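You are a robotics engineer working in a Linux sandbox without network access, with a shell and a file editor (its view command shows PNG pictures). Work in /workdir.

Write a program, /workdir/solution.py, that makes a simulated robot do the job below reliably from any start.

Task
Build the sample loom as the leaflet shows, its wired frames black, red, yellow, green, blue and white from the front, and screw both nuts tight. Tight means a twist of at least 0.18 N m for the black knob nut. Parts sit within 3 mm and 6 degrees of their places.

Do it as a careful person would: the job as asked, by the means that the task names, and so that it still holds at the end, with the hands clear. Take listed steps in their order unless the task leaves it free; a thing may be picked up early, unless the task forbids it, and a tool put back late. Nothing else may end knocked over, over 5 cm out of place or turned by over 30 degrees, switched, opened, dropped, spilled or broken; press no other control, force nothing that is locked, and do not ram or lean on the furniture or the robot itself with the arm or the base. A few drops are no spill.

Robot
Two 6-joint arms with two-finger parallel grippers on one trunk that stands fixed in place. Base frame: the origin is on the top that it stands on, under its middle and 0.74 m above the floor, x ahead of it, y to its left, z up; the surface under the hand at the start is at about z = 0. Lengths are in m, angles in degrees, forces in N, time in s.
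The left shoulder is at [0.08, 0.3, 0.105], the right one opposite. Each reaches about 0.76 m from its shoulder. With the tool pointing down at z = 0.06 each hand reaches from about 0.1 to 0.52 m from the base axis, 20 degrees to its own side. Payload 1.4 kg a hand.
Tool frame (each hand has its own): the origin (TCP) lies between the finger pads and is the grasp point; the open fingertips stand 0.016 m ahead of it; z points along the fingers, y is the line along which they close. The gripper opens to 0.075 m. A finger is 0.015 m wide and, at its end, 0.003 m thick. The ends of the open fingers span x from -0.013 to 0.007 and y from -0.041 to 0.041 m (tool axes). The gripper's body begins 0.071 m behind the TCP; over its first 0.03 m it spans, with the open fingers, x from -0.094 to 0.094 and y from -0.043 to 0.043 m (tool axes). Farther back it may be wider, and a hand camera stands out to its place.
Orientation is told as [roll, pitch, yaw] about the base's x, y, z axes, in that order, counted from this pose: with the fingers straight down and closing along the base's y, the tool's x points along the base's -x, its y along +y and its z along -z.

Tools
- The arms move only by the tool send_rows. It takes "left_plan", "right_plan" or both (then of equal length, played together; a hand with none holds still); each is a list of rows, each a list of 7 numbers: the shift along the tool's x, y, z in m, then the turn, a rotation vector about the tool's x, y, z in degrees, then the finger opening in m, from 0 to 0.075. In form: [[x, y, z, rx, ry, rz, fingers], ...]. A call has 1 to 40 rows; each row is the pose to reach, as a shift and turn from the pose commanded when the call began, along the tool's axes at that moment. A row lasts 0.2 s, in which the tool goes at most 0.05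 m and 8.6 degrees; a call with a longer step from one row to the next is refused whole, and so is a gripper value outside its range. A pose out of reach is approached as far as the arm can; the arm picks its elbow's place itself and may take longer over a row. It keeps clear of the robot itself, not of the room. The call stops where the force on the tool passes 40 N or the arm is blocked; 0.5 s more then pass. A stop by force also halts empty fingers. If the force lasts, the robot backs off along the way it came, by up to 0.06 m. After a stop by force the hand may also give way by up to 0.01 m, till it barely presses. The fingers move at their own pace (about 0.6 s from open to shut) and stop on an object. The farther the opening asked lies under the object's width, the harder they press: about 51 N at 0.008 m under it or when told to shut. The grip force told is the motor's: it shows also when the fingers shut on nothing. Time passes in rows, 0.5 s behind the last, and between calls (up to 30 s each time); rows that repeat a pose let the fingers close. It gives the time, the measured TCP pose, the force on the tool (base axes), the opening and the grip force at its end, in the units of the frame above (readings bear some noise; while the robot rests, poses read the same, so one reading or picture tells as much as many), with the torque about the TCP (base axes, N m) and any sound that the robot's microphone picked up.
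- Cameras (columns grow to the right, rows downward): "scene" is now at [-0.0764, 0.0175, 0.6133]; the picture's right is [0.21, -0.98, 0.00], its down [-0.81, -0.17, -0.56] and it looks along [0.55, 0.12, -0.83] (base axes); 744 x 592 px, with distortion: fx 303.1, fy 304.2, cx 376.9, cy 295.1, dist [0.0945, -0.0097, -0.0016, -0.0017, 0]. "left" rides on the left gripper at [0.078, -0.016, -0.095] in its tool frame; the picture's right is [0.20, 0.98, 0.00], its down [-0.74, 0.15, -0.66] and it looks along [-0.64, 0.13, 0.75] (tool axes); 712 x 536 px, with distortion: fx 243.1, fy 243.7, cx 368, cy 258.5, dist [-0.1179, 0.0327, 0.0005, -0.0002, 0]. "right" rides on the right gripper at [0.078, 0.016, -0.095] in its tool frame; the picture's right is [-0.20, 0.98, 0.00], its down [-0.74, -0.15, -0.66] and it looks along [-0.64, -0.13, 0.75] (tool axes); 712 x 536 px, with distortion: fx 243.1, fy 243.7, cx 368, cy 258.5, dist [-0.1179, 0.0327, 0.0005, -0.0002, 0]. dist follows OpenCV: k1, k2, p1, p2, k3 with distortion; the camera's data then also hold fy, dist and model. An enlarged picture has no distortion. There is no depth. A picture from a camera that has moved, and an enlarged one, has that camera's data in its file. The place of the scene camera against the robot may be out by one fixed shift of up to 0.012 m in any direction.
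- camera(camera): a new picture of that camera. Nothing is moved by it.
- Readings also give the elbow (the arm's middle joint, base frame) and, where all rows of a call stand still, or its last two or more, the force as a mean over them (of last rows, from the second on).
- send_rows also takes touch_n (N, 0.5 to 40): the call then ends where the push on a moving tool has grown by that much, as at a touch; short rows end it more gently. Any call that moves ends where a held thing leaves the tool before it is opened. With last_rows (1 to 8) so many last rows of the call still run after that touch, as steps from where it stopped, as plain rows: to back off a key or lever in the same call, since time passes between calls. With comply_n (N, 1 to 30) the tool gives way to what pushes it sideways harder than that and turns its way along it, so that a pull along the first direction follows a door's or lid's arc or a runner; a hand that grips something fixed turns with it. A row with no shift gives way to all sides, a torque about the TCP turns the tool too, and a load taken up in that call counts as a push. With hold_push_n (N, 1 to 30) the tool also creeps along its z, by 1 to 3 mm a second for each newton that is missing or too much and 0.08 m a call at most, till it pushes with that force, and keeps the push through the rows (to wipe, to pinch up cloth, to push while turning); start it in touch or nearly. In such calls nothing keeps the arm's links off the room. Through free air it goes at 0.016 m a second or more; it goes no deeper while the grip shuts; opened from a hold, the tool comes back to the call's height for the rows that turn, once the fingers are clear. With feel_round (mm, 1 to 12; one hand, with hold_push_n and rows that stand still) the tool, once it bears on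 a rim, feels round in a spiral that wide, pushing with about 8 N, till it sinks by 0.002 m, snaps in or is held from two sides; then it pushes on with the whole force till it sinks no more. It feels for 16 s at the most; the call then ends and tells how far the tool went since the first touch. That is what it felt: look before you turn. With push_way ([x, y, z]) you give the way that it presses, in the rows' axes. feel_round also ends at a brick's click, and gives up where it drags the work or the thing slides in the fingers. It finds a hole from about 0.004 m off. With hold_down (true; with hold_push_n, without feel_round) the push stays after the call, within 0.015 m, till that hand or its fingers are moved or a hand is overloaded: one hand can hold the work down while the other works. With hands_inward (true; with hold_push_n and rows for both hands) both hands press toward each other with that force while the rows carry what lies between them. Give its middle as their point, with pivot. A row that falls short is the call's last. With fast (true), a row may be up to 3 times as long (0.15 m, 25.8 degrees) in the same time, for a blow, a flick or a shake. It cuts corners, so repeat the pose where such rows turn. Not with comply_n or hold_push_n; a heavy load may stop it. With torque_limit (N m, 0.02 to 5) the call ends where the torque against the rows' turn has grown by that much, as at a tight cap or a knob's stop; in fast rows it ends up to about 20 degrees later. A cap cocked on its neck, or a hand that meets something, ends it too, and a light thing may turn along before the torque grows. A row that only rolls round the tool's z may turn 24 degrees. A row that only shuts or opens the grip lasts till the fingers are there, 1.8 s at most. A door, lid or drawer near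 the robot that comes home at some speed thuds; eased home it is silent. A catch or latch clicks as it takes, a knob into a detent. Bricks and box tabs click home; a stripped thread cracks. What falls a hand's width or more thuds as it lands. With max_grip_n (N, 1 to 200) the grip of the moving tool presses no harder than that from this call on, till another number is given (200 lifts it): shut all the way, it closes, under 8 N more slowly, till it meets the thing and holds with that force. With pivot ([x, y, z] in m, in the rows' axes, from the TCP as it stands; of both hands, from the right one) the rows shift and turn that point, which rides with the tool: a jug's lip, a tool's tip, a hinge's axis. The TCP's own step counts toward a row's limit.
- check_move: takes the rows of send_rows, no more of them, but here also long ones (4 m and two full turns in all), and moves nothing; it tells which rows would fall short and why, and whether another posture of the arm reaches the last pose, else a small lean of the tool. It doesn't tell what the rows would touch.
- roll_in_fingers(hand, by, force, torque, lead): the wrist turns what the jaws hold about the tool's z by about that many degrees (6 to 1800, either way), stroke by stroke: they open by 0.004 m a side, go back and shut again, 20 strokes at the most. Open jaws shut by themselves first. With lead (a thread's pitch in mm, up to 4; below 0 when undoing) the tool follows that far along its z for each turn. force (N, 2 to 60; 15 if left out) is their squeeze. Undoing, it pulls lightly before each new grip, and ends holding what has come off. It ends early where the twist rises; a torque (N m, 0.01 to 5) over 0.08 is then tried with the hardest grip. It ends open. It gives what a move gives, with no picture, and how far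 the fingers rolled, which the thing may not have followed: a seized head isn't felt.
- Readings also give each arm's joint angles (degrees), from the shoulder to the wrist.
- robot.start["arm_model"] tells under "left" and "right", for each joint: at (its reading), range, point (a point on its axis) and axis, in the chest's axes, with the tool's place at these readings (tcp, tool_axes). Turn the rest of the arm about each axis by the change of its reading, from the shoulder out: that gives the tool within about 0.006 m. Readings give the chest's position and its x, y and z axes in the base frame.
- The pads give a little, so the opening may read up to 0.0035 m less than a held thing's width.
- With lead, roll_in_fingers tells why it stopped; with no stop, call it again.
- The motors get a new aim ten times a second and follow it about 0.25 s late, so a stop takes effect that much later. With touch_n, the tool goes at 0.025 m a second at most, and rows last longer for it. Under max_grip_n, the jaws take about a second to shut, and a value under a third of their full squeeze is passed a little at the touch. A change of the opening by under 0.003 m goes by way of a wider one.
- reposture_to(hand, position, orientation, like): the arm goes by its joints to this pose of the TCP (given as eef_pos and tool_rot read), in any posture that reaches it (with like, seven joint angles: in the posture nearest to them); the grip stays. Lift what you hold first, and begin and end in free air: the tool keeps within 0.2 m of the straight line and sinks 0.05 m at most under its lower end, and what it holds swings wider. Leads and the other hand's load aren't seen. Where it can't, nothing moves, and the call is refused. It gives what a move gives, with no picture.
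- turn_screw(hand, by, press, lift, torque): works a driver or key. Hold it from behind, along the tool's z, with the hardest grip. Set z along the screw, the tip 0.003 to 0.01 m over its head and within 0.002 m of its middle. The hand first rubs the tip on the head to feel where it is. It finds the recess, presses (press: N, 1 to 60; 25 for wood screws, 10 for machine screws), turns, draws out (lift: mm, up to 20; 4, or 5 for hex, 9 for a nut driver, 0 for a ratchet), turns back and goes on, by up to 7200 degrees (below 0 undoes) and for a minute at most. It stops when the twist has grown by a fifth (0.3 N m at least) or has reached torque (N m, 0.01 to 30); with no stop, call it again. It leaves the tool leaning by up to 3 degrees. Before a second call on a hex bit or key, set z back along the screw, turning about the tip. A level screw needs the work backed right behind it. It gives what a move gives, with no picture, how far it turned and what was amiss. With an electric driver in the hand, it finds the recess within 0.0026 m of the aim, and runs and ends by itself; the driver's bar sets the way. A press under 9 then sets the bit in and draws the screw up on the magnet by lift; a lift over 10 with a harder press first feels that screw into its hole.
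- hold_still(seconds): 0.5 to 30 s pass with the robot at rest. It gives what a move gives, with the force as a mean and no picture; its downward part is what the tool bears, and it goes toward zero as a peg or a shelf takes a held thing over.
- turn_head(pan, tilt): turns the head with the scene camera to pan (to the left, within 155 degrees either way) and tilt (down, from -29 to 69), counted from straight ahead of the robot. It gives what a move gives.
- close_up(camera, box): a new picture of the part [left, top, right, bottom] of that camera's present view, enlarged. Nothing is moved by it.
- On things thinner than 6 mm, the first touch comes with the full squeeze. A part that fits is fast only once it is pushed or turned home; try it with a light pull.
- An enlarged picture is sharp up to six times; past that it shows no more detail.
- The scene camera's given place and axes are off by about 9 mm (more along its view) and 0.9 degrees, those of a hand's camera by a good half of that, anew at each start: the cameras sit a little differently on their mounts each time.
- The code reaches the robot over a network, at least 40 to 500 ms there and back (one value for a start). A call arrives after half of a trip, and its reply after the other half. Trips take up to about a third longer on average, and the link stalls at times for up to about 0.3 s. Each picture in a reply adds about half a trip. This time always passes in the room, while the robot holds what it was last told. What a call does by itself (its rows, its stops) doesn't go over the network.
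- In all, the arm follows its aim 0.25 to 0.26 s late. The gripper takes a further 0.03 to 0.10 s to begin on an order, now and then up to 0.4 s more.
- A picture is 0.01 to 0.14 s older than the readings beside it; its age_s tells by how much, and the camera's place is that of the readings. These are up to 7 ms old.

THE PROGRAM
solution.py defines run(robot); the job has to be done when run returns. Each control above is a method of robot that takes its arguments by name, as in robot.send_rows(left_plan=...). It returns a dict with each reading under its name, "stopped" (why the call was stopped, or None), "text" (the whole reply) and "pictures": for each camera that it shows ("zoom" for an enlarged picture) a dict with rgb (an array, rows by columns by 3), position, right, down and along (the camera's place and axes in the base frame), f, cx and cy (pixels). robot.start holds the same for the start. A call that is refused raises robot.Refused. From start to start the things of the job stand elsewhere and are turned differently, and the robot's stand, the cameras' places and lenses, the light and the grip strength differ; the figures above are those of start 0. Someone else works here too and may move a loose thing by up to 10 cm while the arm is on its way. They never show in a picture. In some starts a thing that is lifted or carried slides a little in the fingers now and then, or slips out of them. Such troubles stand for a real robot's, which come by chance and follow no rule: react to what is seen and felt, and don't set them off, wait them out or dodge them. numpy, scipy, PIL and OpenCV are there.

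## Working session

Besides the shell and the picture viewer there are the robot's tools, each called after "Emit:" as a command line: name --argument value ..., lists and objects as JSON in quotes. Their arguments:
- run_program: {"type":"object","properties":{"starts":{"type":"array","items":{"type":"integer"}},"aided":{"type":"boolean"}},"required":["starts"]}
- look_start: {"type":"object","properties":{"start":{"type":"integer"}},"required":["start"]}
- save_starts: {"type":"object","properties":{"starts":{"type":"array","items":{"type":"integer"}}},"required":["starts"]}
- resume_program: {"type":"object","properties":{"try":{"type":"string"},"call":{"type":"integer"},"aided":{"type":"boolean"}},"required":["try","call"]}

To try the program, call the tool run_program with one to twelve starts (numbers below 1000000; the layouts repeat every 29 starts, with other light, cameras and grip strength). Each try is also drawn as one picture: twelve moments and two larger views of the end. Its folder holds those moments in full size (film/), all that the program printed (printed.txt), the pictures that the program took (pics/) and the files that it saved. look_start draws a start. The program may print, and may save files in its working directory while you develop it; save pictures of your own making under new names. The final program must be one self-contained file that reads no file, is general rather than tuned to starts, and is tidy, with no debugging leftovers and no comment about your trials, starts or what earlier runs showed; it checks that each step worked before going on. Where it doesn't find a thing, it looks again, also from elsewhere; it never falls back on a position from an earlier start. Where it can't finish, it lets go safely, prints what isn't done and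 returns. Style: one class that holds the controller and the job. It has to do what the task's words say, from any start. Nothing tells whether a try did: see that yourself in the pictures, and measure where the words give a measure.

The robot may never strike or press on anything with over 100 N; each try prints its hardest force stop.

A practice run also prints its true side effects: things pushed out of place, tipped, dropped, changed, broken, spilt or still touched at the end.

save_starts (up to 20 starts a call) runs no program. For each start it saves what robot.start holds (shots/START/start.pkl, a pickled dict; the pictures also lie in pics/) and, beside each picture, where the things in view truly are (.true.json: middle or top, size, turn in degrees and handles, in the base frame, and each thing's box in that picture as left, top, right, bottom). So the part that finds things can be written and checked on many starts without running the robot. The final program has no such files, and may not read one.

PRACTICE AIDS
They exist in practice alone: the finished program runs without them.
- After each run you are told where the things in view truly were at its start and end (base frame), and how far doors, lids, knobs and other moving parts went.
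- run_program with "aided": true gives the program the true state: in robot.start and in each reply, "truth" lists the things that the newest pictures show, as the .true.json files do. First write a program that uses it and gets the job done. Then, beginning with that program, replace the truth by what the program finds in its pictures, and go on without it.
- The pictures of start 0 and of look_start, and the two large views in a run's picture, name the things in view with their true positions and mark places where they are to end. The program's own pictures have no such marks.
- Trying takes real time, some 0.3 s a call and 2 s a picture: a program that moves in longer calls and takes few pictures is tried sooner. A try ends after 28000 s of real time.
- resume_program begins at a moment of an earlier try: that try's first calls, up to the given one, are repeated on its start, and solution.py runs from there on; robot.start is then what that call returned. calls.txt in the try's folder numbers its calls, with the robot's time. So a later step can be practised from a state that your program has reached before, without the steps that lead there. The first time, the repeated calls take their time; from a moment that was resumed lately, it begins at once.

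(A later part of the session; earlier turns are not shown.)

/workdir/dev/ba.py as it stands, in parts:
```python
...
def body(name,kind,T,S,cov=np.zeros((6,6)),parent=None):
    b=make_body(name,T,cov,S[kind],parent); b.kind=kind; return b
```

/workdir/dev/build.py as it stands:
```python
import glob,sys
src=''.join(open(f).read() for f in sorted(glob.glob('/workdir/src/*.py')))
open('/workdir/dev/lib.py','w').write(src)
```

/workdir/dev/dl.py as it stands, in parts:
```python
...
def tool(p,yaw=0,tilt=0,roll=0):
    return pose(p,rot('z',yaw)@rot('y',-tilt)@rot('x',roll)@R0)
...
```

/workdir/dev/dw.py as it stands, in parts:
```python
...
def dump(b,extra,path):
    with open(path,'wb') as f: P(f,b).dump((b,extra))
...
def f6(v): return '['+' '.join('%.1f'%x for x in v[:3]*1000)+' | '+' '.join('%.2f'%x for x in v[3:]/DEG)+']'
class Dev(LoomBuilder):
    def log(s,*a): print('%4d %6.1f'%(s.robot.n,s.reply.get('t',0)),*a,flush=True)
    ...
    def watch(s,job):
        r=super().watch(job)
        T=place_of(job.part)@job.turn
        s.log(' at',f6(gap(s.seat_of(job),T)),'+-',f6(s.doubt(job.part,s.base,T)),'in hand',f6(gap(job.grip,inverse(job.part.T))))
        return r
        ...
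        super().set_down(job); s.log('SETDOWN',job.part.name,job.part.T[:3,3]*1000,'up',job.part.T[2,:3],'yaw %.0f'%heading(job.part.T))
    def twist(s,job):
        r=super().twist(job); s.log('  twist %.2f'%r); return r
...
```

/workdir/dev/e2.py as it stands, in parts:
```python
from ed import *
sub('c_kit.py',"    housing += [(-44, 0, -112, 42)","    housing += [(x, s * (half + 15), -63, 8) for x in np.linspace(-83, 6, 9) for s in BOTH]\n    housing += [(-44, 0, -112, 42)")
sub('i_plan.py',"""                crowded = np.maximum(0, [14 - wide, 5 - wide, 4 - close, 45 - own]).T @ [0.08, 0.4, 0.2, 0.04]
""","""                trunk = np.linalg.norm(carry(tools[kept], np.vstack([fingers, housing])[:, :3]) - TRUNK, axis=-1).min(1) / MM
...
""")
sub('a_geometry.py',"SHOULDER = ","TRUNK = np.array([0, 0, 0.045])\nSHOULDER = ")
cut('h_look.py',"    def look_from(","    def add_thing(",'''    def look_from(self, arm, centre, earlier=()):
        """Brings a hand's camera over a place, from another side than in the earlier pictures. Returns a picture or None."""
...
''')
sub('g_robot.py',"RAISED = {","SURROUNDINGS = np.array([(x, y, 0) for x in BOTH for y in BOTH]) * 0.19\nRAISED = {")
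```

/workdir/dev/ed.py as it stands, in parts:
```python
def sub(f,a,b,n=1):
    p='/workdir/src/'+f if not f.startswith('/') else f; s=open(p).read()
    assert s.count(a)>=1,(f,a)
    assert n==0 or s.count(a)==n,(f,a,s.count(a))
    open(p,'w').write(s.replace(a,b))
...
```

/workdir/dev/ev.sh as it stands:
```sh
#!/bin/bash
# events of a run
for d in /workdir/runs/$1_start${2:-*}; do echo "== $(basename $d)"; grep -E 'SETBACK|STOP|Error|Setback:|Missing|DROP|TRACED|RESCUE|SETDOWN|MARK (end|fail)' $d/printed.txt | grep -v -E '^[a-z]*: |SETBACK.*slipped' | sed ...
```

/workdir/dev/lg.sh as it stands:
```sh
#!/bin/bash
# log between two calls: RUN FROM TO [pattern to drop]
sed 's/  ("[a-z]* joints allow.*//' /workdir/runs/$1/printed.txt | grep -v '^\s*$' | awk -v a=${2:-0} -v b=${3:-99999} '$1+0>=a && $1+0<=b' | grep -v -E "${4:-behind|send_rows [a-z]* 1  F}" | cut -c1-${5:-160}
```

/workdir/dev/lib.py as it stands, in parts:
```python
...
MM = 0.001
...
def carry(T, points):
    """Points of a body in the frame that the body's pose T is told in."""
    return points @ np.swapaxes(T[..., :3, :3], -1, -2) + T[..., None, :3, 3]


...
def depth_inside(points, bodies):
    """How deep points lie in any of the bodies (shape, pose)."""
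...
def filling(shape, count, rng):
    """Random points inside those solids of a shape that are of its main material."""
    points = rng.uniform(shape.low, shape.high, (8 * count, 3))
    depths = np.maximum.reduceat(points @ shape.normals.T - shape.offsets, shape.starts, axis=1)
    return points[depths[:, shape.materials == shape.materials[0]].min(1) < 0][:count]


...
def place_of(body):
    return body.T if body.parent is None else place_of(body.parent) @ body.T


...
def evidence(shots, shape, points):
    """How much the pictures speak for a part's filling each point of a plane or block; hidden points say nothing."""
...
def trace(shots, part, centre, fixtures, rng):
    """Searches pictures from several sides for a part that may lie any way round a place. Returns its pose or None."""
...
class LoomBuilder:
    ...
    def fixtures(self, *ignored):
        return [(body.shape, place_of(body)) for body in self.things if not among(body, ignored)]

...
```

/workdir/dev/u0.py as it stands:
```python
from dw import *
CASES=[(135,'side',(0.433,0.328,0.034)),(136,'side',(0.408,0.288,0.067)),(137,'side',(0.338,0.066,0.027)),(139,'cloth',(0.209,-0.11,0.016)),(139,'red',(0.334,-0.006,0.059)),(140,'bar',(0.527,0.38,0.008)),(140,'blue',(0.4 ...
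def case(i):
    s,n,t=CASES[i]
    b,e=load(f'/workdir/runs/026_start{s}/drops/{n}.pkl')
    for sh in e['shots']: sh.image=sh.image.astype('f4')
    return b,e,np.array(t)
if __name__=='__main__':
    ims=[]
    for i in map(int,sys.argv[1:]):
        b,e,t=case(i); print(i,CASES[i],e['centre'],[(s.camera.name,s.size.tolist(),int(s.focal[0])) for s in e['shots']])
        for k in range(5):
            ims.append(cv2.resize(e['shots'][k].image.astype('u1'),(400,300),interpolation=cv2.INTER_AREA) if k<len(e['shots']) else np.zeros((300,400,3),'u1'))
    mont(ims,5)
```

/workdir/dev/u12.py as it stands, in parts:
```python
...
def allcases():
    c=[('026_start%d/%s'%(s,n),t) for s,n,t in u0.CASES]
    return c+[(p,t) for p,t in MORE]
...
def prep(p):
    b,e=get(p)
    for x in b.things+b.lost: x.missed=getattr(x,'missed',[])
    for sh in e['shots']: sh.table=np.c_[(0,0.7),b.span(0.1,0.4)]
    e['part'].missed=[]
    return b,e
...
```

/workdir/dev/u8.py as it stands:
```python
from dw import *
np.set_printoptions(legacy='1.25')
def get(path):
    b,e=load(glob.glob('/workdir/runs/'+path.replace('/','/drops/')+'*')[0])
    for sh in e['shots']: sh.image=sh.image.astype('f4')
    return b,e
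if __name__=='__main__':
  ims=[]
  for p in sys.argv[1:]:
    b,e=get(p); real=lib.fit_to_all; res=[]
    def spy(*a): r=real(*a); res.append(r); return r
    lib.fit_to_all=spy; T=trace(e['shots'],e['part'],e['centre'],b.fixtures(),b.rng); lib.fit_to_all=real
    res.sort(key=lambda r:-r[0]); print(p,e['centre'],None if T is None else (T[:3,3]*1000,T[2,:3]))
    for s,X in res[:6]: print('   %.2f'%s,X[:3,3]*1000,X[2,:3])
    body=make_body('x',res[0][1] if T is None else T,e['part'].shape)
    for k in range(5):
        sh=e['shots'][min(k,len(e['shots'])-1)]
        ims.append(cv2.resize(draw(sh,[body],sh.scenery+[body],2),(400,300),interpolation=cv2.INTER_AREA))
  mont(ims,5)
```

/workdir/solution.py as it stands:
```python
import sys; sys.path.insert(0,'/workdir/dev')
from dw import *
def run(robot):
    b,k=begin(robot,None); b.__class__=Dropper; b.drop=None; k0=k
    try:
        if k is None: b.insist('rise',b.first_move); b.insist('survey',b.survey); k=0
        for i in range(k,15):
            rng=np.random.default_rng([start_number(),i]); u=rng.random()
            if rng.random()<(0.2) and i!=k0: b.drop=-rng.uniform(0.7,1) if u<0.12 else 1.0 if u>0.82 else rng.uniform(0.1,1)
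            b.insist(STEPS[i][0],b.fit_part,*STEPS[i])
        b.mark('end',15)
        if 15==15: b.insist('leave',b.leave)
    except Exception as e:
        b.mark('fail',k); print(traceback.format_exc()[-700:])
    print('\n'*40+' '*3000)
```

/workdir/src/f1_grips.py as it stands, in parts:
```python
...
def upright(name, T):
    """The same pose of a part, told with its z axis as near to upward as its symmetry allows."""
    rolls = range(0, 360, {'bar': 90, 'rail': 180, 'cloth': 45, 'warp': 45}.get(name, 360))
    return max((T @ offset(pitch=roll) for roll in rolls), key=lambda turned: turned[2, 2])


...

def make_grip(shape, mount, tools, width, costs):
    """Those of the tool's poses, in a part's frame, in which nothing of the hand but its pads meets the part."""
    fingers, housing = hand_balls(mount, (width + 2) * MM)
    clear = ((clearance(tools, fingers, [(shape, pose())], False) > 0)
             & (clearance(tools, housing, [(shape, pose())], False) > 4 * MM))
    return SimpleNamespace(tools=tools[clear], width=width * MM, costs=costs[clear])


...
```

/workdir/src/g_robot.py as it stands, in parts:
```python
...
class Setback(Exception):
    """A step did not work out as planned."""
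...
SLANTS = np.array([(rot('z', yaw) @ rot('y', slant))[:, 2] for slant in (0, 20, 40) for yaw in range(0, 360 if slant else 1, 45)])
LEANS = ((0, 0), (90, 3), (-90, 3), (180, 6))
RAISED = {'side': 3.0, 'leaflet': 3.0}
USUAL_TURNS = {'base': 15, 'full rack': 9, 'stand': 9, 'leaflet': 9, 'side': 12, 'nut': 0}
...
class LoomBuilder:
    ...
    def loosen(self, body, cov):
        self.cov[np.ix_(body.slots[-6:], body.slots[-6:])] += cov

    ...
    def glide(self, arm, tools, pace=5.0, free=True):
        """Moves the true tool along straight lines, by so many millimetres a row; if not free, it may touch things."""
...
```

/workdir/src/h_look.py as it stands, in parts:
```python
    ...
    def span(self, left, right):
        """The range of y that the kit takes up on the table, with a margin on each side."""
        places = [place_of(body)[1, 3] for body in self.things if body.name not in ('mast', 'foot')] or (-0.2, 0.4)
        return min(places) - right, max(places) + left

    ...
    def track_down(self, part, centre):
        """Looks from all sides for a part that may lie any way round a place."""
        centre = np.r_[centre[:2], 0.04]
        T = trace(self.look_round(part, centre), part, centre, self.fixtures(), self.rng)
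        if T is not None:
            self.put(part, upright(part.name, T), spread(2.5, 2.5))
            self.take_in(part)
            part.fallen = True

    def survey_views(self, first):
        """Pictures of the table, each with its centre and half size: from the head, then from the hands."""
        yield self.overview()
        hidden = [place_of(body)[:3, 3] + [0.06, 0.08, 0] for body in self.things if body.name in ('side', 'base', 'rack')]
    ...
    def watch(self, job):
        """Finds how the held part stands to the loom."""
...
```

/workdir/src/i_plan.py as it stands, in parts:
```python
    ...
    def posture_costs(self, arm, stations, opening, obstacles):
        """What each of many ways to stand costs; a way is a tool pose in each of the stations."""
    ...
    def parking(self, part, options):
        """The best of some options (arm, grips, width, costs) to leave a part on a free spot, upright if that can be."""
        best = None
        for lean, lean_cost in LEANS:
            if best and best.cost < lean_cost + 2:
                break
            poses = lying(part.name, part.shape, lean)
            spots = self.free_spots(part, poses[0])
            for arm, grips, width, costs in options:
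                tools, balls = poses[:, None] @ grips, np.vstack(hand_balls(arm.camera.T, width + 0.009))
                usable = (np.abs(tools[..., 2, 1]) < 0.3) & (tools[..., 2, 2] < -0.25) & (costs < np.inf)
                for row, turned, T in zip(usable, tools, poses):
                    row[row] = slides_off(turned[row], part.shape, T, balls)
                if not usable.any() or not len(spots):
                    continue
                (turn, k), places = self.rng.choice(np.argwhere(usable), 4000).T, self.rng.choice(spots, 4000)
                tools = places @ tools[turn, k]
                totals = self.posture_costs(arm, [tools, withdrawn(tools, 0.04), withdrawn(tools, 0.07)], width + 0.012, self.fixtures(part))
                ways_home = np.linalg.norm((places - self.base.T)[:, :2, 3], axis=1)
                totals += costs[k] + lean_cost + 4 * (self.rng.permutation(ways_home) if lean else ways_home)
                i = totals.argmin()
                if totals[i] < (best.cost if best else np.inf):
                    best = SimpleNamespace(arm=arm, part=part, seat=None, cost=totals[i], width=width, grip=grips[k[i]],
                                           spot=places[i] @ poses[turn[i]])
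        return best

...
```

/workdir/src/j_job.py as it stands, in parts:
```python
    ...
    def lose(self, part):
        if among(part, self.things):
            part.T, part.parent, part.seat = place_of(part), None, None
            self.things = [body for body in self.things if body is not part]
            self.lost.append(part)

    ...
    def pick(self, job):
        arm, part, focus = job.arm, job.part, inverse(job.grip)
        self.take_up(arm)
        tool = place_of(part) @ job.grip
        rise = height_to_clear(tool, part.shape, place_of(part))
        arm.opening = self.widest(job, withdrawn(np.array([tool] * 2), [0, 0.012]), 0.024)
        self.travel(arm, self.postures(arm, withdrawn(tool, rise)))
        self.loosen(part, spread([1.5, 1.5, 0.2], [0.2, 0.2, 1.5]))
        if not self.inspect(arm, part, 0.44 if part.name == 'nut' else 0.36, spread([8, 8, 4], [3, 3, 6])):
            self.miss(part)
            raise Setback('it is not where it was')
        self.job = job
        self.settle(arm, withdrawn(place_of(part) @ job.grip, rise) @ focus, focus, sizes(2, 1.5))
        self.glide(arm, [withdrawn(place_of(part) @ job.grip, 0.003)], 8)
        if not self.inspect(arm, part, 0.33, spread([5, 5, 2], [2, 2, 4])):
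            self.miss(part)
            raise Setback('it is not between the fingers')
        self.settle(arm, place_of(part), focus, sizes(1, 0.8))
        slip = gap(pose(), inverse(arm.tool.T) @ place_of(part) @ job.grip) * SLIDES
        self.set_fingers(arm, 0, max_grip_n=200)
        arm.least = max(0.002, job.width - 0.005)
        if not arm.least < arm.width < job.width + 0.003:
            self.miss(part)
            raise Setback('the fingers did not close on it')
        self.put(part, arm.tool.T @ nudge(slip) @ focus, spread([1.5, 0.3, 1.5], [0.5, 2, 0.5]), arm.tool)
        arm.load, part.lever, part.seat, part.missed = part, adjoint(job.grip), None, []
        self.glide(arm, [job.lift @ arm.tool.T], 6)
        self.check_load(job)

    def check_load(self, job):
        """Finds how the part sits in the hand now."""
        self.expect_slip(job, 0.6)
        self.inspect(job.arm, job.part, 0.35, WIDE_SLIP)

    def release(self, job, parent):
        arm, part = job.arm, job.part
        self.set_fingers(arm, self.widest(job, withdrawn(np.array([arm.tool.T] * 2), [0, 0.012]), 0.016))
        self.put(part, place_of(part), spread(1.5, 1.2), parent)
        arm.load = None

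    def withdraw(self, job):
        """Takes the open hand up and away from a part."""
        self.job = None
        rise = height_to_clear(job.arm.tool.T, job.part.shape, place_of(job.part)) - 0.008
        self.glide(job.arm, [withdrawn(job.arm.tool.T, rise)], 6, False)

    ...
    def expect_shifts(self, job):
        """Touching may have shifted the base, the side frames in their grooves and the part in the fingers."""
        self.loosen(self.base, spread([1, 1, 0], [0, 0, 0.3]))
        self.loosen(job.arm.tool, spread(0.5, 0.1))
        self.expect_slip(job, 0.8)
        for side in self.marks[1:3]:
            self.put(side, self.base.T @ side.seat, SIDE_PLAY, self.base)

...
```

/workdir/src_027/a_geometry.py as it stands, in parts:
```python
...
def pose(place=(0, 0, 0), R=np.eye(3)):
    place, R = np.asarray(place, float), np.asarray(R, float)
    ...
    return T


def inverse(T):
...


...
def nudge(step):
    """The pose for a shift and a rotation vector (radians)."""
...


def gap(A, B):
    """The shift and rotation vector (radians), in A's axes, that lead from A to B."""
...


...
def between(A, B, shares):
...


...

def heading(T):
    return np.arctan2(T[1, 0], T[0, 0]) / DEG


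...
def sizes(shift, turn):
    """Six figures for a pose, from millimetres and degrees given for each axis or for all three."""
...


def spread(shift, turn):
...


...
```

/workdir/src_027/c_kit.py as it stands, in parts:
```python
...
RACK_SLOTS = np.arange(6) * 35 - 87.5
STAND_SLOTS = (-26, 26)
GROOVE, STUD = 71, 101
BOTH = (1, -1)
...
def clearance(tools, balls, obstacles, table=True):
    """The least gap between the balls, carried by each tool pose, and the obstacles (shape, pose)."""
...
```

```bash
cd /workdir; cat dev/u12.py dev/u13.py dev/ed.py dev/go.py dev/gd.py; ls runs/029*/drops runs/028*/drops | tr '\n' ' '
```

```text
"""regression of the finder on all dumps; prints misses"""
from u8 import *
import u0
from multiprocessing import Pool
def allcases():
    c=[('026_start%d/%s'%(s,n),t) for s,n,t in u0.CASES]
    return c+[(p,t) for p,t in MORE]
MORE=[('028_start20/0144',(0.381,0.37,0.0376)),('028_start20/0162',(0.381,0.37,0.0376)),('028_start20/0198',(0.381,0.37,0.0376)),('028_start18/0132',(0.351,-0.093,0.083)),('028_start18/0168',(0.351,-0.093,0.083)),
 ('028_start23/0299',(0.508,0.009,0.045)),('028_start18/1175',(0.447,0.296,0.008))]+[(p,None) for p in ('028_start18/0244','028_start18/0313','028_start18/0457','028_start18/0509','028_start18/0694','028_start18/0804','028_start18/0998','028_start18/1082','028_start20/0050','028_start23/0098','028_start23/0225')]
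def prep(p):
    b,e=get(p)
    for x in b.things+b.lost: x.missed=getattr(x,'missed',[])
    for sh in e['shots']: sh.table=np.c_[(0,0.7),b.span(0.1,0.4)]
    e['part'].missed=[]
    return b,e
def one(a):
    p,t=a; b,e=prep(p); t0=time.process_time(); real=lib.fit_to_all; res=[]
    def spy(*a): r=real(*a); res.append(r[0]); return r
    lib.fit_to_all=spy; T=trace(e['shots'],e['part'],e['centre'],b.fixtures(),b.rng); lib.fit_to_all=real
    sh=e['part'].shape
    err=None if T is None or t is None else min(np.linalg.norm(x-t) for x in carry(T,np.array([(sh.low+sh.high)/2,(0,0,0)])))*1000
    return '%-20s %-6s %s %s %s t%.0f'%(p,e['part'].name,'MISS' if T is None else '%s up %s'%((T[:3,3]*1000).round(),T[2,:3].round(2)),'' if err is None else 'err %.0f'%err,np.sort(res)[::-1][:3].round(2),time.process_time()-t0)
if __name__=='__main__':
    cv2.setNumThreads(1); c=allcases()
    if sys.argv[1:]: c=[x for x in c if any(a in x[0] for a in sys.argv[1:])]
    with Pool(2) as P:
        for r in P.imap(one,c): print(r,flush=True)
from u12 import *
ims=[]
for p in sys.argv[1:]:
    b,e=prep(p); real=lib.fit_to_all; res=[]
    def spy(*a): r=real(*a); res.append(r); return r
    lib.fit_to_all=spy; T=trace(e['shots'],e['part'],e['centre'],b.fixtures(),b.rng); lib.fit_to_all=real
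    res.sort(key=lambda r:-r[0]); print(p,[x.name for x in b.lost]); shape=e['part'].shape; inner=filling(shape,200,b.rng)
    for s,X in res[:6]: print('   %.2f'%s,X[:3,3]*1000,X[2,:3],(np.maximum(depth_inside(carry(X,inner),b.fixtures()),-carry(X,inner)[:,2])>3*MM).mean(),clearance(X[None],shape.balls,b.fixtures()))
    body=make_body('x',res[0][1] if T is None else T,shape)
    for k in range(5):
        sh=e['shots'][min(k,len(e['shots'])-1)]
        u=pixels(sh,carry(body.T,shape.corners)); c=u.mean(0); r=max(25,np.abs(u-c).max()*1.2)
        im=draw(sh,[body],sh.scenery+[body],1)
        f=im.shape[1]/sh.size[0]
        M=np.array([[200/r/f,0,200-200/r*c[0]],[0,200/r/f,200-200/r*c[1]]])
        ims.append(cv2.warpAffine(im,M,(400,400)))
mont(ims,5)
def sub(f,a,b,n=1):
    p='/workdir/src/'+f if not f.startswith('/') else f; s=open(p).read()
    assert s.count(a)>=1,(f,a)
    assert n==0 or s.count(a)==n,(f,a,s.count(a))
    open(p,'w').write(s.replace(a,b))
def cut(f,a,b,new):
    """replace from the start of a up to (not including) b"""
    p='/workdir/src/'+f; s=open(p).read()
    assert s.count(a)==1,(f,a,s.count(a)); i=s.index(a); j=len(s) if b is None else s.index(b,i+1)
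    open(p,'w').write(s[:i]+new+s[j:])
import sys
res=sys.argv[1] if len(sys.argv)>1 and sys.argv[1]!='-' else None
until=int(sys.argv[2]) if len(sys.argv)>2 else 15
open('/workdir/solution.py','w').write(f"""import sys; sys.path.insert(0,'/workdir/dev')
from dw import *
def run(robot):
    b,k=begin(robot,{('/workdir/runs/'+res) if res else None!r})
    try:
        if k is None: b.insist('rise',b.first_move); b.insist('survey',b.survey); k=0
        for i in range(k,{until}):
            b.insist(STEPS[i][0],b.fit_part,*STEPS[i])
        b.mark('end',{until})
        if {until}==15: b.insist('leave',b.leave)
    except Exception as e:
        b.mark('fail',k); print(traceback.format_exc()[-700:])
    print('\\n'*40+' '*3000)
""")
if res:
    sys.path.insert(0,'/workdir/dev'); from dw import *
    print('call',load('/workdir/runs/'+res)[1]['n'])
"""stub with practice drops: gd.py STATE|- UNTIL CHANCE"""
import sys
res=sys.argv[1] if sys.argv[1]!='-' else None
until=int(sys.argv[2]); chance=sys.argv[3]
open('/workdir/solution.py','w').write(f"""import sys; sys.path.insert(0,'/workdir/dev')
from dw import *
def run(robot):
    b,k=begin(robot,{('/workdir/runs/'+res) if res else None!r}); b.__class__=Dropper; b.drop=None; k0=k
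    try:
        if k is None: b.insist('rise',b.first_move); b.insist('survey',b.survey); k=0
        for i in range(k,{until}):
            rng=np.random.default_rng([start_number(),i]); u=rng.random()
            if rng.random()<({chance}) and i!=k0: b.drop=-rng.uniform(0.7,1) if u<0.12 else 1.0 if u>0.82 else rng.uniform(0.1,1)
            b.insist(STEPS[i][0],b.fit_part,*STEPS[i])
        b.mark('end',{until})
        if {until}==15: b.insist('leave',b.leave)
    except Exception as e:
        b.mark('fail',k); print(traceback.format_exc()[-700:])
    print('\\n'*40+' '*3000)
""")
if res:
    sys.path.insert(0,'/workdir/dev'); from dw import *
    print('call',load('/workdir/runs/'+res)[1]['n'])
runs/028_start18/drops: 0132_warp.pkl 0168_warp.pkl 0244_cloth.pkl 0313_bar.pkl 0457_white.pkl 0509_white.pkl 0607_white.pkl 0694_blue.pkl 0804_green.pkl 0998_black.pkl 1082_rail.pkl 1175_nut.pkl  runs/028_start20/drops: 0050_side.pkl 0144_side.pkl 0162_side.pkl 0198_side.pkl  runs/028_start21/drops: 0096_side.pkl 0144_side.pkl 0180_side.pkl 0228_side.pkl 0264_side.pkl 0312_side.pkl  runs/028_start23/drops: 0098_side.pkl 0225_cloth.pkl 0299_bar.pkl  runs/029_start49/drops: 0523_black.pkl  runs/029_start50/drops: 0088_side.pkl 0226_cloth.pkl 0438_blue.pkl 0550_green.pkl 0719_black.pkl 0735_black.pkl 0750_black.pkl 0766_black.pkl 0786_black.pkl 0814_black.pkl 0870_black.pkl 0890_black.pkl 0909_black.pkl 0928_black.pkl 0943_black.pkl 0959_black.pkl 0979_black.pkl 0994_black.pkl 1023_black.pkl 1043_black.pkl 1058_black.pkl 1086_black.pkl 1106_black.pkl  runs/029_start54/drops: 0112_side.pkl 0300_bar.pkl 0417_white.pkl 0500_blue.pkl 0612_green.pkl 0767_red.pkl  runs/029_start55/drops: 0052_side.pkl 0190_cloth.pkl 0335_white.pkl 0590_yellow.pkl 0750_rail.pkl 0869_rail.pkl 0949_rail.pkl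 1037_rail.pkl 1265_rail.pkl 1346_nut.pkl  runs/029_start56/drops: 0058_side.pkl 0681_nut.pkl 0717_nut.pkl 0778_nut.pkl 0814_nut.pkl 0875_nut.pkl 0911_nut.pkl  runs/029_start57/drops: 0132_warp.pkl 0627_nut.pkl 
```

```bash
cd /workdir; python3 dev/build.py; cat > dev/u18.py <<'E'
"""caches every candidate of trace for each dump, with its evidence"""
from u12 import *
def one(p):
    b,e=prep(p); real=lib.fit_to_all; res=[]
    def spy(*a): r=real(*a); res.append(r); return r
    lib.fit_to_all=spy; T=trace(e['shots'],e['part'],e['centre'],b.fixtures(),b.rng); lib.fit_to_all=real
    shape=e['part'].shape; inner=filling(shape,200,b.rng); out=[]
    res=[r for r in res if r[0]>0.36]
    if res:
        pts=np.array([carry(X,inner) for s,X in res]); ev=evidence(e['shots'],shape,pts)
        for (s,X),P,v in zip(res,pts,ev):
            d=np.maximum(depth_inside(P,b.fixtures()),-P[:,2]).clip(0,3*MM)
            out.append(dict(s=s,T=X,ev=v.mean(),deep=(d>=3*MM).mean(),sunk=d.mean()/MM,won=T is not None and np.allclose(T,X)))
    return p,e['part'].name,out
if __name__=='__main__':
    cv2.setNumThreads(1)
    ps=[p for p,_ in allcases()]+[f.split('runs/')[1].replace('/drops','').rsplit('_',1)[0] for f in sorted(glob.glob('/workdir/runs/029*/drops/*.pkl'))]
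    ps=[p for p in ps if not (p.startswith('029_start50') and int(p[-4:])>870) and not (p.startswith('029_start56') and int(p[-4:])>690) and not p.startswith('026') ]
    R=[]
    with Pool(2) as P:
        for p,n,out in P.imap(one,ps):
            R.append((p,n,out)); w=[o for o in out if o['won']][:1]
            print('%-18s %-6s'%(p,n),*['s %.2f ev %.2f sunk %.2f at %s'%(o['s'],o['ev'],o['sunk'],(o['T'][:3,3]*1000).round()) for o in w],flush=True)
    pickle.dump(R,open('/tmp/cands.pkl','wb'))
E
cd dev; (OMP_NUM_THREADS=1 OPENBLAS_NUM_THREADS=1 python3 u18.py > /tmp/u18.txt 2>&1 &) ; cd ..; dev/ev.sh 029 50 150 200 | head -24; dev/lg.sh 029_start55 335 388 'behind|see|settled' 150 | sed "s/('stops so far.*//" | sed -n '12,50p'
```

```text
== 029_start50
64 DROP side 19 30 [379 168 206]
88 TRACED side True [404 226 17] up [-0.02 1. 0.07] [0.86 0.86 0.86 0.86] cpu 48
88 PICK side left cost 1.8 RESCUE w 39 lift [ 0. 0. 30]
116 SETDOWN side [377 67 16] up [-0. 0. 1.] yaw -1
201 DROP cloth 10 15 [244 46 130]
226 TRACED cloth True [193 73 15] up [-0. -0. 1.] [0.59 0.59 0.59 0.59] cpu 12
318 SETBACK bar it does not lie in its seat
414 DROP blue 11 25 [ 438 -117 162 ]
438 TRACED blue True [ 446 -119 21] up [-0.99 -0.16 -0. ] [0.76 0.76 0.73 0.35] cpu 22
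438 PICK blue right cost 8.2 RESCUE w 22 lift [ 0. 0. 110]
463 SETDOWN blue [108 7.84 5. ] up [-1. 0. 0.] yaw -32
525 DROP green 13 25 [495 -52 256]
550 TRACED green True [ 529 -148 5.5 ] up [ 0.01 -0. 1. ] [0.61 0.61 0.61 0.32] cpu 21
697 SETBACK black it is not where it was
719 TRACED black False [ 528 -148 5.26] up [-0.01 0. 1. ] [0.32 0.25 0.21 0.21] cpu 25
735 TRACED black True [539 255 5.7 ] up [-0.97 0.01 0.24] [0.43 0.38 0.25 0.24] cpu 30
735 SETBACK black no grip reaches both the part and its place
750 TRACED black True [543 278 3.66] up [-0.88 0. 0.47] [0.59 0.51 0.47 0.42] cpu 33
750 SETBACK black no grip reaches both the part and its place
766 TRACED black False [543 278 3.66] up [-0.88 0. 0.47] [0.35 0.33 0.32 0.28] cpu 33
786 TRACED black False [543 278 3.66] up [-0.88 0. 0.47] [0.25 0.25 0.24 0.23] cpu 31
814 TRACED black False [543 278 3.66] up [-0.88 0. 0.47] [0.36 0.32 0.29 0.28] cpu 22
855 SETBACK black not found: black
 347  794.3    . reposture_to right   F [0.6, -0.6, 0.4] M [-0.02, -0.09, 0.03] w 0.0207 50.0 
 351  798.1    . send_rows right 3  F [0.4, 0.8, 0.0] M [-0.04, 0.02, 0.06] w 0.0207 50.2 
 352  800.5    . send_rows right 8  F [-1.6, -2.8, 7.0] M [-0.12, 0.13, -0.03] w 0.0207 49.4 
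 353  801.8    . send_rows right 1  F [-1.7, -2.1, 2.1] M [0.06, -0.01, 0.03] w 0.0377 0.0 STOP stopped in row 1 (right hand): the force on the tool p
 354  802.9    . reposture_to left   F [-0.4, -0.5, -0.5] M [0.01, -0.01, 0.0] w 0.0747 0.0  
 355  803.9    . reposture_to right   F [-1.3, -0.1, 0.8] M [0.06, 0.02, 0.0] w 0.0377 0.2  
 356  805.6    . send_rows right 4  F [0.6, -0.5, -0.4] M [0.01, 0.0, 0.02] w 0.0377 0.0  
 356  805.6 SETDOWN white [131.03 -68.57   5.  ] up [-1.  0.  0.] yaw 31
 356  805.6 PICK white left cost 3.3 RESCUE grip [-14.06   0.    79.67] [ 0.95 -0.   -0.32] [-0. -1.  0.] w 22 lift [ 0.  0. 30.]
 357  816.0    . send_rows right 40  F [-1.1, 1.2, -1.5] M [-0.01, 0.0, -0.05] w 0.0377 0.1  
 358  820.5    . send_rows right 18  F [1.1, 2.6, -2.7] M [-0.04, 0.02, 0.01] w 0.0377 0.0  
 359  821.6    . reposture_to right   F [1.4, 1.6, -0.9] M [0.01, 0.0, 0.04] w 0.0377 0.1  
 360  828.4    . send_rows left 28  F [1.0, 0.7, 1.4] M [-0.03, 0.05, 0.02] w 0.0458 0.0  
 361  834.1    . send_rows left 24  F [0.0, 0.5, 0.6] M [0.01, 0.03, 0.01] w 0.0458 0.1  
 362  835.1    . reposture_to left   F [0.6, 0.3, 0.2] M [0.01, 0.01, -0.04] w 0.0458 0.2  
 364  838.0    . send_rows left 5  F [0.5, -0.4, 0.5] M [0.04, -0.01, -0.03] w 0.0458 0.1  
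 366  839.8    . send_rows left 1  F [-0.3, 0.7, 0.5] M [0.0, -0.02, 0.03] w 0.0458 0.1  
 367  841.5    . send_rows left 1 {'max_grip_n': 200} F [-0.7, 0.8, -0.2] M [-0.01, -0.04, -0.02] w 0.0208 50.0  
 368  843.8    . send_rows left 7  F [-0.2, 0.2, -1.0] M [-0.02, -0.04, 0.02] w 0.0208 50.3  
 370  852.2    . send_rows left 29  F [-0.2, -0.5, 0.2] M [0.02, 0.0, 0.03] w 0.0208 49.5  
 371  853.3    . reposture_to left   F [-0.8, 0.0, 0.8] M [0.02, 0.03, 0.01] w 0.0208 49.7  
 375  856.6    . send_rows left 1  F [0.5, 0.1, 0.4] M [0.04, 0.03, 0.01] w 0.0208 49.7  ('left hand out of reach, approached as far as the arm can', 
 376  857.7    . reposture_to left   F [0.6, 0.3, -0.9] M [-0.01, -0.03, -0.02] w 0.0208 50.1  
 377  858.8    . reposture_to right   F [-0.6, 0.7, -0.5] M [0.0, 0.0, -0.01] w 0.0377 0.0  
 377  858.8 SETBACK white the hand was stopped
 378  871.4    . send_rows left 37  F [-0.4, 0.7, -0.9] M [0.06, -0.04, -0.06] w 0.0208 50.2  
 379  878.5    . send_rows left 31  F [0.0, 0.4, 0.1] M [0.04, 0.05, 0.01] w 0.0208 50.4  
 380  879.6    . reposture_to left   F [0.1, 0.3, -0.2] M [0.07, 0.0, -0.01] w 0.0208 50.4  
 384  883.7    . send_rows left 3  F [0.2, -1.3, 0.5] M [0.07, 0.01, 0.01] w 0.0208 50.0  
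 385  886.0    . send_rows left 7  F [-0.9, -0.2, 2.3] M [0.03, 0.07, 0.02] w 0.0208 49.7  
 386  887.3    . send_rows left 1  F [-1.3, -0.3, 1.6] M [-0.02, 0.03, 0.02] w 0.0378 0.1  
 387  889.2    . send_rows left 5  F [-0.1, -0.6, -0.7] M [-0.06, -0.01, 0.0] w 0.0378 0.0  
 387  889.2 SETDOWN white [124.62  36.03   0.  ] up [0. 0. 1.] yaw -121
 387  889.2 MARK s6_11
 387  889.2 PICK white left cost 1.0  grip [-5.79  0.   81.18] [ 0.64  0.   -0.77] [0. 1. 0.] w 22 lift [ 0.  0. 30.]
 388  897.8    . send_rows left 35  F [0.5, 0.1, -0.1] M [-0.04, 0.03, 0.0] w 0.0458 0.1  
```

```bash
cd /workdir; dev/lg.sh 029_start50 296 335 'behind' 150 | sed "s/('stops so far.*//" | grep -E ' at |lies|see.*bar|SETBACK|PICK|MARK' | head -40; dev/lg.sh 029_start49 112 145 'behind' 150 | sed "s/('stops so far.*//" | grep -E ' at |lies|see.*warp|SETBACK|PICK|MARK' | head -40
```

```text
 297  566.5   see left bar OK score 0.56 sup 0.56 n 177  [0.1 0.2 0.8 | -0.25 0.09 -0.13] cpu 0.2
 300  574.4   see left bar OK score 0.49 sup 0.49 n 176 wide 0.49 [0.0 0.0 0.2 | 0.03 0.06 -0.15] cpu 0.5
 301  574.4   see left bar OK score 0.49 sup 0.49 n 176  [0.1 0.0 -0.0 | -0.14 0.05 -0.16] cpu 0.1
 302  574.4   see scene bar OK score 0.47 sup 0.51 n 205  [0.0 0.4 1.0 | 0.42 -0.49 0.09] cpu 0.0
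 302  574.4  at [0.8 -0.3 34.5 | 0.32 -0.88 0.07] +- [0.1 0.1 0.2 | 0.16 0.31 0.09] in hand [-0.6 0.1 1.9 | 0.43 0.08 -0.20]
 306  578.6   see left bar OK score 0.52 sup 0.52 n 178  [0.0 -0.1 -0.2 | 0.05 -0.21 -0.05] cpu 0.1
 307  578.6   see scene bar OK score 0.52 sup 0.53 n 208  [0.1 0.1 0.2 | 0.36 -0.58 0.06] cpu 0.0
 307  578.6  at [0.7 3.9 30.0 | 3.96 -1.19 0.03] +- [0.1 0.1 0.2 | 0.15 0.29 0.09] in hand [-0.5 0.1 1.9 | 1.04 -0.32 -0.24]
 310  584.1   see left bar OK score 0.61 sup 0.61 n 145  [-0.1 -0.4 0.1 | -1.58 0.15 -0.46] cpu 0.1
 311  584.1   see scene bar OK score 0.58 sup 0.61 n 185  [0.1 0.4 0.1 | 1.14 -0.51 0.16] cpu 0.0
 311  584.1  at [0.3 -0.2 7.5 | -0.06 0.46 -0.12] +- [0.1 0.1 0.2 | 0.19 0.33 0.12] in hand [-0.5 0.2 2.0 | 0.70 0.12 -0.42]
 313  587.4   see left bar OK score 0.60 sup 0.60 n 135  [0.0 -0.0 -0.3 | 0.54 -0.23 -0.01] cpu 0.1
 314  587.4   see scene bar OK score 0.56 sup 0.57 n 160  [0.1 -0.1 0.2 | -0.15 -0.53 0.02] cpu 0.0
 314  587.4  at [0.1 -0.8 1.1 | 0.03 -0.60 0.33] +- [0.1 0.1 0.2 | 0.19 0.34 0.11] in hand [-0.4 0.1 1.9 | 1.01 -0.27 -0.28]
 317  591.2   see left bar OK score 0.63 sup 0.67 n 192  [-0.7 1.0 5.2 | -0.33 -3.83 0.00] cpu 0.1
 318  591.2   see scene bar OK score 0.38 sup 0.62 n 226  [-0.4 -0.8 -3.2 | -0.86 0.22 -0.46] cpu 0.0
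 318  591.2  lies bar [-111.2 -0.7 70.0 | -1.13 -4.20 -0.37]
 318  591.2 SETBACK bar it does not lie in its seat
 318  591.2 MARK s5_9
 318  591.2 PICK bar left cost 0.0  grip [ 0.    1.56 11.82] [-0.   -0.17 -0.98] [ 1. -0.  0.] w 16 lift [ 0.  0. 30.]
 321  595.3   see left bar OK score 0.59 sup 0.61 n 234  [0.9 1.7 -1.1 | 0.66 1.07 0.39] cpu 0.1
 324  598.0   see left bar OK score 0.60 sup 0.60 n 233  [-0.5 1.7 0.1 | 0.25 0.31 0.09] cpu 0.1
 328  602.5   see left bar OK score 0.54 sup 0.56 n 174  [0.3 -3.3 -1.7 | -0.60 -0.66 -0.48] cpu 0.2
 331  605.3   see left bar OK score 0.51 sup 0.51 n 176  [0.1 -0.1 -0.1 | -0.14 -0.16 -0.28] cpu 0.1
 332  605.3   see left bar OK score 0.49 sup 0.49 n 175  [0.3 -0.1 -0.3 | -0.30 0.12 -0.44] cpu 0.1
 333  605.3   see scene bar OK score 0.39 sup 0.46 n 230  [0.0 0.6 1.4 | 0.76 -0.65 0.14] cpu 0.0
 333  605.3  at [0.5 1.3 36.0 | 0.42 -0.09 0.03] +- [0.1 0.1 0.2 | 0.15 0.32 0.09] in hand [2.8 -0.1 -0.8 | 0.73 0.22 -0.59]
 335  607.5   see left bar OK score 0.49 sup 0.50 n 176  [0.1 -0.0 -0.3 | 0.21 -0.69 -0.03] cpu 0.1
 113  217.1   see left warp OK score 0.51 sup 0.51 n 237  [0.0 0.1 0.1 | 0.07 0.09 -0.16] cpu 0.1
 114  217.1   see left warp OK score 0.51 sup 0.51 n 230  [0.0 0.1 0.1 | 0.12 0.12 -0.23] cpu 0.1
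 115  217.1   see scene warp OK score 0.53 sup 0.54 n 253  [0.0 -0.1 -0.0 | -0.06 -0.03 0.00] cpu 0.1
 115  217.1  at [-2.7 2.9 59.6 | 0.27 0.39 0.44] +- [0.1 0.1 0.1 | 0.07 0.26 0.07] in hand [-0.9 -0.2 0.2 | -0.29 -0.42 -0.24]
 117  220.0   see left warp OK score 0.52 sup 0.52 n 248  [0.1 0.0 0.1 | -0.03 0.14 -0.03] cpu 0.1
 118  220.0   see scene warp OK score 0.48 sup 0.48 n 249  [0.0 -0.1 -0.1 | 0.05 -0.04 -0.04] cpu 0.1
 118  220.0  at [0.7 0.5 47.4 | 0.28 0.50 0.07] +- [0.1 0.1 0.1 | 0.07 0.25 0.07] in hand [-0.9 -0.2 0.1 | -0.29 -0.42 -0.17]
 124  228.4   see left warp OK score 0.58 sup 0.59 n 141  [-0.4 1.7 0.7 | 0.42 0.27 0.05] cpu 0.1
 125  228.4   see scene warp OK score 0.36 sup 0.46 n 191  [0.4 -1.6 -0.7 | -0.42 -0.20 -0.31] cpu 0.0
 125  228.4  at [-0.3 0.7 0.9 | 0.01 -0.08 -0.00] +- [0.1 0.1 0.1 | 0.10 0.30 0.10] in hand [-1.1 -0.1 0.2 | -0.27 -0.38 -0.21]
 128  233.5   see left warp OK score 0.57 sup 0.58 n 242  [-0.1 1.8 0.9 | 0.93 2.41 0.32] cpu 0.1
 129  233.5   see scene warp FAIL score 0.28 sup 0.50 n 259  [0.0 0.0 0.0 | 0.00 0.00 0.00] cpu 0.1
 129  233.5  lies warp [79.7 2.3 52.7 | 0.90 10.31 0.14]
 129  233.5 SETBACK warp it does not lie in its seat
 129  233.5 MARK s2_4
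 129  233.5 PICK warp left cost 0.9  grip [-3.29  3.8   7.38] [ 0.37 -0.42 -0.83] [ 0.91 -0.    0.41] w 28 lift [ 0.  0. 70.]
 132  240.8   see left warp OK score 0.62 sup 0.62 n 239  [-0.1 -0.2 -0.5 | -0.02 0.25 0.07] cpu 0.1
 136  245.0   see left warp OK score 0.55 sup 0.55 n 178  [0.5 -0.0 -1.6 | -0.11 -0.05 -0.14] cpu 0.1
 144  253.9   see left warp OK score 0.50 sup 0.51 n 240  [1.2 -1.7 -2.1 | -0.46 0.49 0.10] cpu 0.3
```

```bash
cd /workdir; cat > /tmp/e1.py <<'E'
import sys; sys.path.insert(0,'/workdir/dev')
from ed import *
# tipping over
sub('f1_grips.py','''def make_grip(''','''def leans(name):
    """The angles, rolled about its length, at which a part may be left, and what each costs. At the odd ones it tips over."""
    if name == 'rail':
        return (0, 0), (62, 3), (-62, 3)
    return (0, 0), (90, 3), (-90, 3), (180 if name == 'nut' else 152, 6)


def make_grip(''')
sub('g_robot.py','LEANS = ((0, 0), (90, 3), (-90, 3), (180, 6))\n','')
sub('g_robot.py','STAND_SLOTS','STAND_SLOTS') if 0 else None
sub('c_kit.py','STAND_SLOTS = (-26, 26)\n','')
sub('i_plan.py','in LEANS:','in leans(part.name):')
sub('i_plan.py','(np.abs(tools[..., 2, 1]) < 0.3)','(np.abs(tools[..., 2, 1]) < (0.5 if lean % 90 else 0.3))')
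sub('i_plan.py','spot=places[i] @ poses[turn[i]])','spot=places[i] @ poses[turn[i]], tips=lean % 90 != 0)')
sub('j_job.py','''        part.fallen = True
        self.withdraw(job)
''','''        part.fallen = True
        self.withdraw(job)
        if way.tips:
            self.lose(part)
''')
sub('h_look.py',"if body.name not in ('mast', 'foot')] or (-0.2, 0.4)","if body.name not in ('mast', 'foot') and not body.fallen]\n        places = places or (-0.2, 0.4)")
# easing out
sub('a_geometry.py','''def heading(T):''','''def levelled(T):
    """A pose turned about its origin the shortest way to stand upright."""
    return pose(T[:3, 3], Rotation.align_vectors([0, 0, 1], T[:3, 2])[0].as_matrix() @ T[:3, :3])


def heading(T):''')
sub('j_job.py','''        self.glide(arm, [job.lift @ arm.tool.T], 6)
        self.check_load(job)
''','''        sides = [(side.shape, place_of(side)) for side in self.marks[1:3]]
        if part.fallen and clearance(place_of(part)[None], part.shape.balls, sides, False)[0] < 2 * MM:
            self.ease_out(job)
        else:
            self.glide(arm, [job.lift @ arm.tool.T], 6)
        self.check_load(job)

    def ease_out(self, job):
        """Lifts a part that may be wedged in the loom; it is levelled first, and rocked if a side frame comes along."""
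        arm, part = job.arm, job.part
        for scatter in (0, 1, 1, 1, 1.5, 1.5, 1.5):
            T = place_of(part)
            rocks = (levelled(T) if T[2, 2] > 0.96 else T) @ nudge(self.rng.standard_normal((20, 6)) * sizes(1, 2.5) * scatter)
            rocks[:, 2, 3] += (carry(T, part.shape.corners) - carry(rocks, part.shape.corners))[..., 2].max(1) / 2
            costs = self.posture_costs(arm, [rocks @ inverse(part.T)], arm.width, self.fixtures(part))
            self.draw(job, [*rocks[costs < np.inf], T][0])
            if self.draw(job, job.lift @ place_of(part)):
                return
        self.release(job, None)
        raise Setback('it is wedged in the loom')

    def draw(self, job, goal):
        """Leads the held part to a pose in small steps, or back if a side frame comes along. Returns whether it got there."""
        part, start = job.part, place_of(job.part)
        count = int(np.abs(carry(goal, part.shape.corners) - carry(start, part.shape.corners)).max() / 0.005) + 1
        steps = between(start, goal, np.arange(count + 1) / count)
        for index in range(1, count + 1):
            self.glide(job.arm, [steps[index] @ inverse(part.T)], 3, False)
            if self.sides_rise(job) > 0.003:
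                self.glide(job.arm, [steps[max(0, index - 2)] @ inverse(part.T)], 3, False)
                return False
        return True

    def sides_rise(self, job):
        """How far an end of a side frame has come up out of its groove."""
        sides, ends = self.marks[1:3], np.outer(BOTH, (0.1, 0, 0))
        self.expect_shifts(job)
        for side in sides:
            self.loosen(side, spread([0, 0, 2.5], [1, 1.2, 0]))
        self.watch(job)
        return max(carry(inverse(side.seat) @ side.T, ends)[:, 2].max() for side in sides)
''')
sub('/workdir/dev/dw.py','''    def twist(s,job):''','''    def sides_rise(s,job):
        r=super().sides_rise(job); s.log('  RISE %.1f'%(r*1000),[f6(gap(x.seat,x.T)) for x in s.marks[1:3]]); return r
    def twist(s,job):''')
E
python3 /tmp/e1.py; cat /tmp/u18.txt; ls runs/029_start49/state_s11* runs/029_start55/state_s12*
```

```text
028_start20/0144   side   s 0.85 ev 0.37 sunk 0.00 at [382. 371.  37.]
028_start20/0162   side   s 0.87 ev 0.40 sunk 0.00 at [382. 371.  37.]
028_start20/0198   side   s 0.86 ev 0.42 sunk 0.00 at [381. 370.  38.]
028_start18/0132   warp   s 0.63 ev 1.10 sunk 0.00 at [351. -93.  83.]
028_start18/0168   warp   s 0.64 ev 1.06 sunk 0.00 at [351. -93.  83.]
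028_start23/0299   bar    s 0.66 ev 0.23 sunk 0.00 at [513.  11.  44.]
runs/029_start49/state_s11_13.pkl
runs/029_start49/state_s11_14.pkl
runs/029_start49/state_s11_15.pkl
runs/029_start49/state_s11_16.pkl
runs/029_start49/state_s11_17.pkl
runs/029_start49/state_s11_18.pkl
runs/029_start49/state_s11_19.pkl
runs/029_start55/state_s12_18.pkl
runs/029_start55/state_s12_19.pkl
runs/029_start55/state_s12_20.pkl
runs/029_start55/state_s12_21.pkl
runs/029_start55/state_s12_22.pkl
runs/029_start55/state_s12_23.pkl
runs/029_start55/state_s12_24.pkl
```

```bash
cd /workdir; python3 - <<'E'
import sys; sys.path.insert(0,'/workdir/dev')
from ed import *
sub('/workdir/dev/dw.py',"""        r=super().watch(job)
""","""        r=super().watch(job)
        if job.seat is None: return r
""")
E
python3 dev/build.py; python3 dev/go.py 029_start49/state_s11_14.pkl 12
```

```text
call 502
```

Emit:
resume_program --try "029_start49" --call 502

```text
start 49: the program ran to its end; ended at 883 s after 121 calls; force stops 0; side effects: none; picture: runs/030_start49/film.png
truly, at the start (base frame, m): loom base middle [0.365, 0.044, 0.078], turned -91.0 degrees; loom side frame middle [0.355, 0.424, 0.064], turned -90.0 degrees; loom side frame middle [0.355, 0.372, 0.064], turned -90.0 degrees; red heddle shaft middle [0.457, -0.192, 0.047], turned -90.0 degrees; yellow heddle shaft middle [0.352, -0.192, 0.047], turned -90.0 degrees; green heddle shaft middle [0.492, -0.192, 0.047], turned -90.0 degrees; blue heddle shaft middle [0.422, -0.192, 0.047], turned -90.0 degrees; black reed middle [0.527, -0.192, 0.047], turned -90.0 degrees; white raddle middle [0.387, -0.192, 0.047], turned -90.0 degrees; purple warp beam middle [0.293, -0.2, 0.016], turned -96.0 degrees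; bare cloth beam middle [0.099, -0.124, 0.016], turned -2.0 degrees; cross bar middle [0.125, 0.07, 0.008], turned 60.0 degrees; cross bar middle [0.326, 0.328, 0.008], turned 3.0 degrees; top rail middle [0.249, 0.201, 0.006], turned -2.0 degrees; black knob nut middle [0.304, 0.276, 0.008], turned 123.0 degrees; black knob nut middle [0.442, 0.267, 0.008], turned -107.0 degrees
truly, at the end (base frame, m): loom base middle [0.365, 0.044, 0.078], turned -91.0 degrees; loom side frame middle [0.366, 0.115, 0.074], turned -91.0 degrees; loom side frame middle [0.365, -0.027, 0.074], turned -91.0 degrees; red heddle shaft middle [0.341, 0.044, 0.087], turned -90.0 degrees; yellow heddle shaft middle [0.357, 0.044, 0.087], turned -90.0 degrees; green heddle shaft middle [0.373, 0.044, 0.087], turned -90.0 degrees; blue heddle shaft middle [0.389, 0.044, 0.087], turned -90.0 degrees; black reed middle [0.323, 0.044, 0.087], turned -90.0 degrees; white raddle middle [0.407, 0.043, 0.087], turned -90.0 degrees; purple warp beam middle [0.445, 0.042, 0.051], turned -91.0 degrees; bare cloth beam middle [0.285, 0.045, 0.051], turned -90.0 degrees; cross bar middle [0.254, 0.045, 0.068], turned 89.0 degrees; cross bar middle [0.476, 0.042, 0.068], turned -90.0 degrees; top rail middle [0.249, 0.201, 0.006], turned -2.0 degrees; black knob nut middle [0.304, 0.276, 0.008], turned 123.0 degrees; black knob nut middle [0.442, 0.267, 0.008], turned -107.0 degrees
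```

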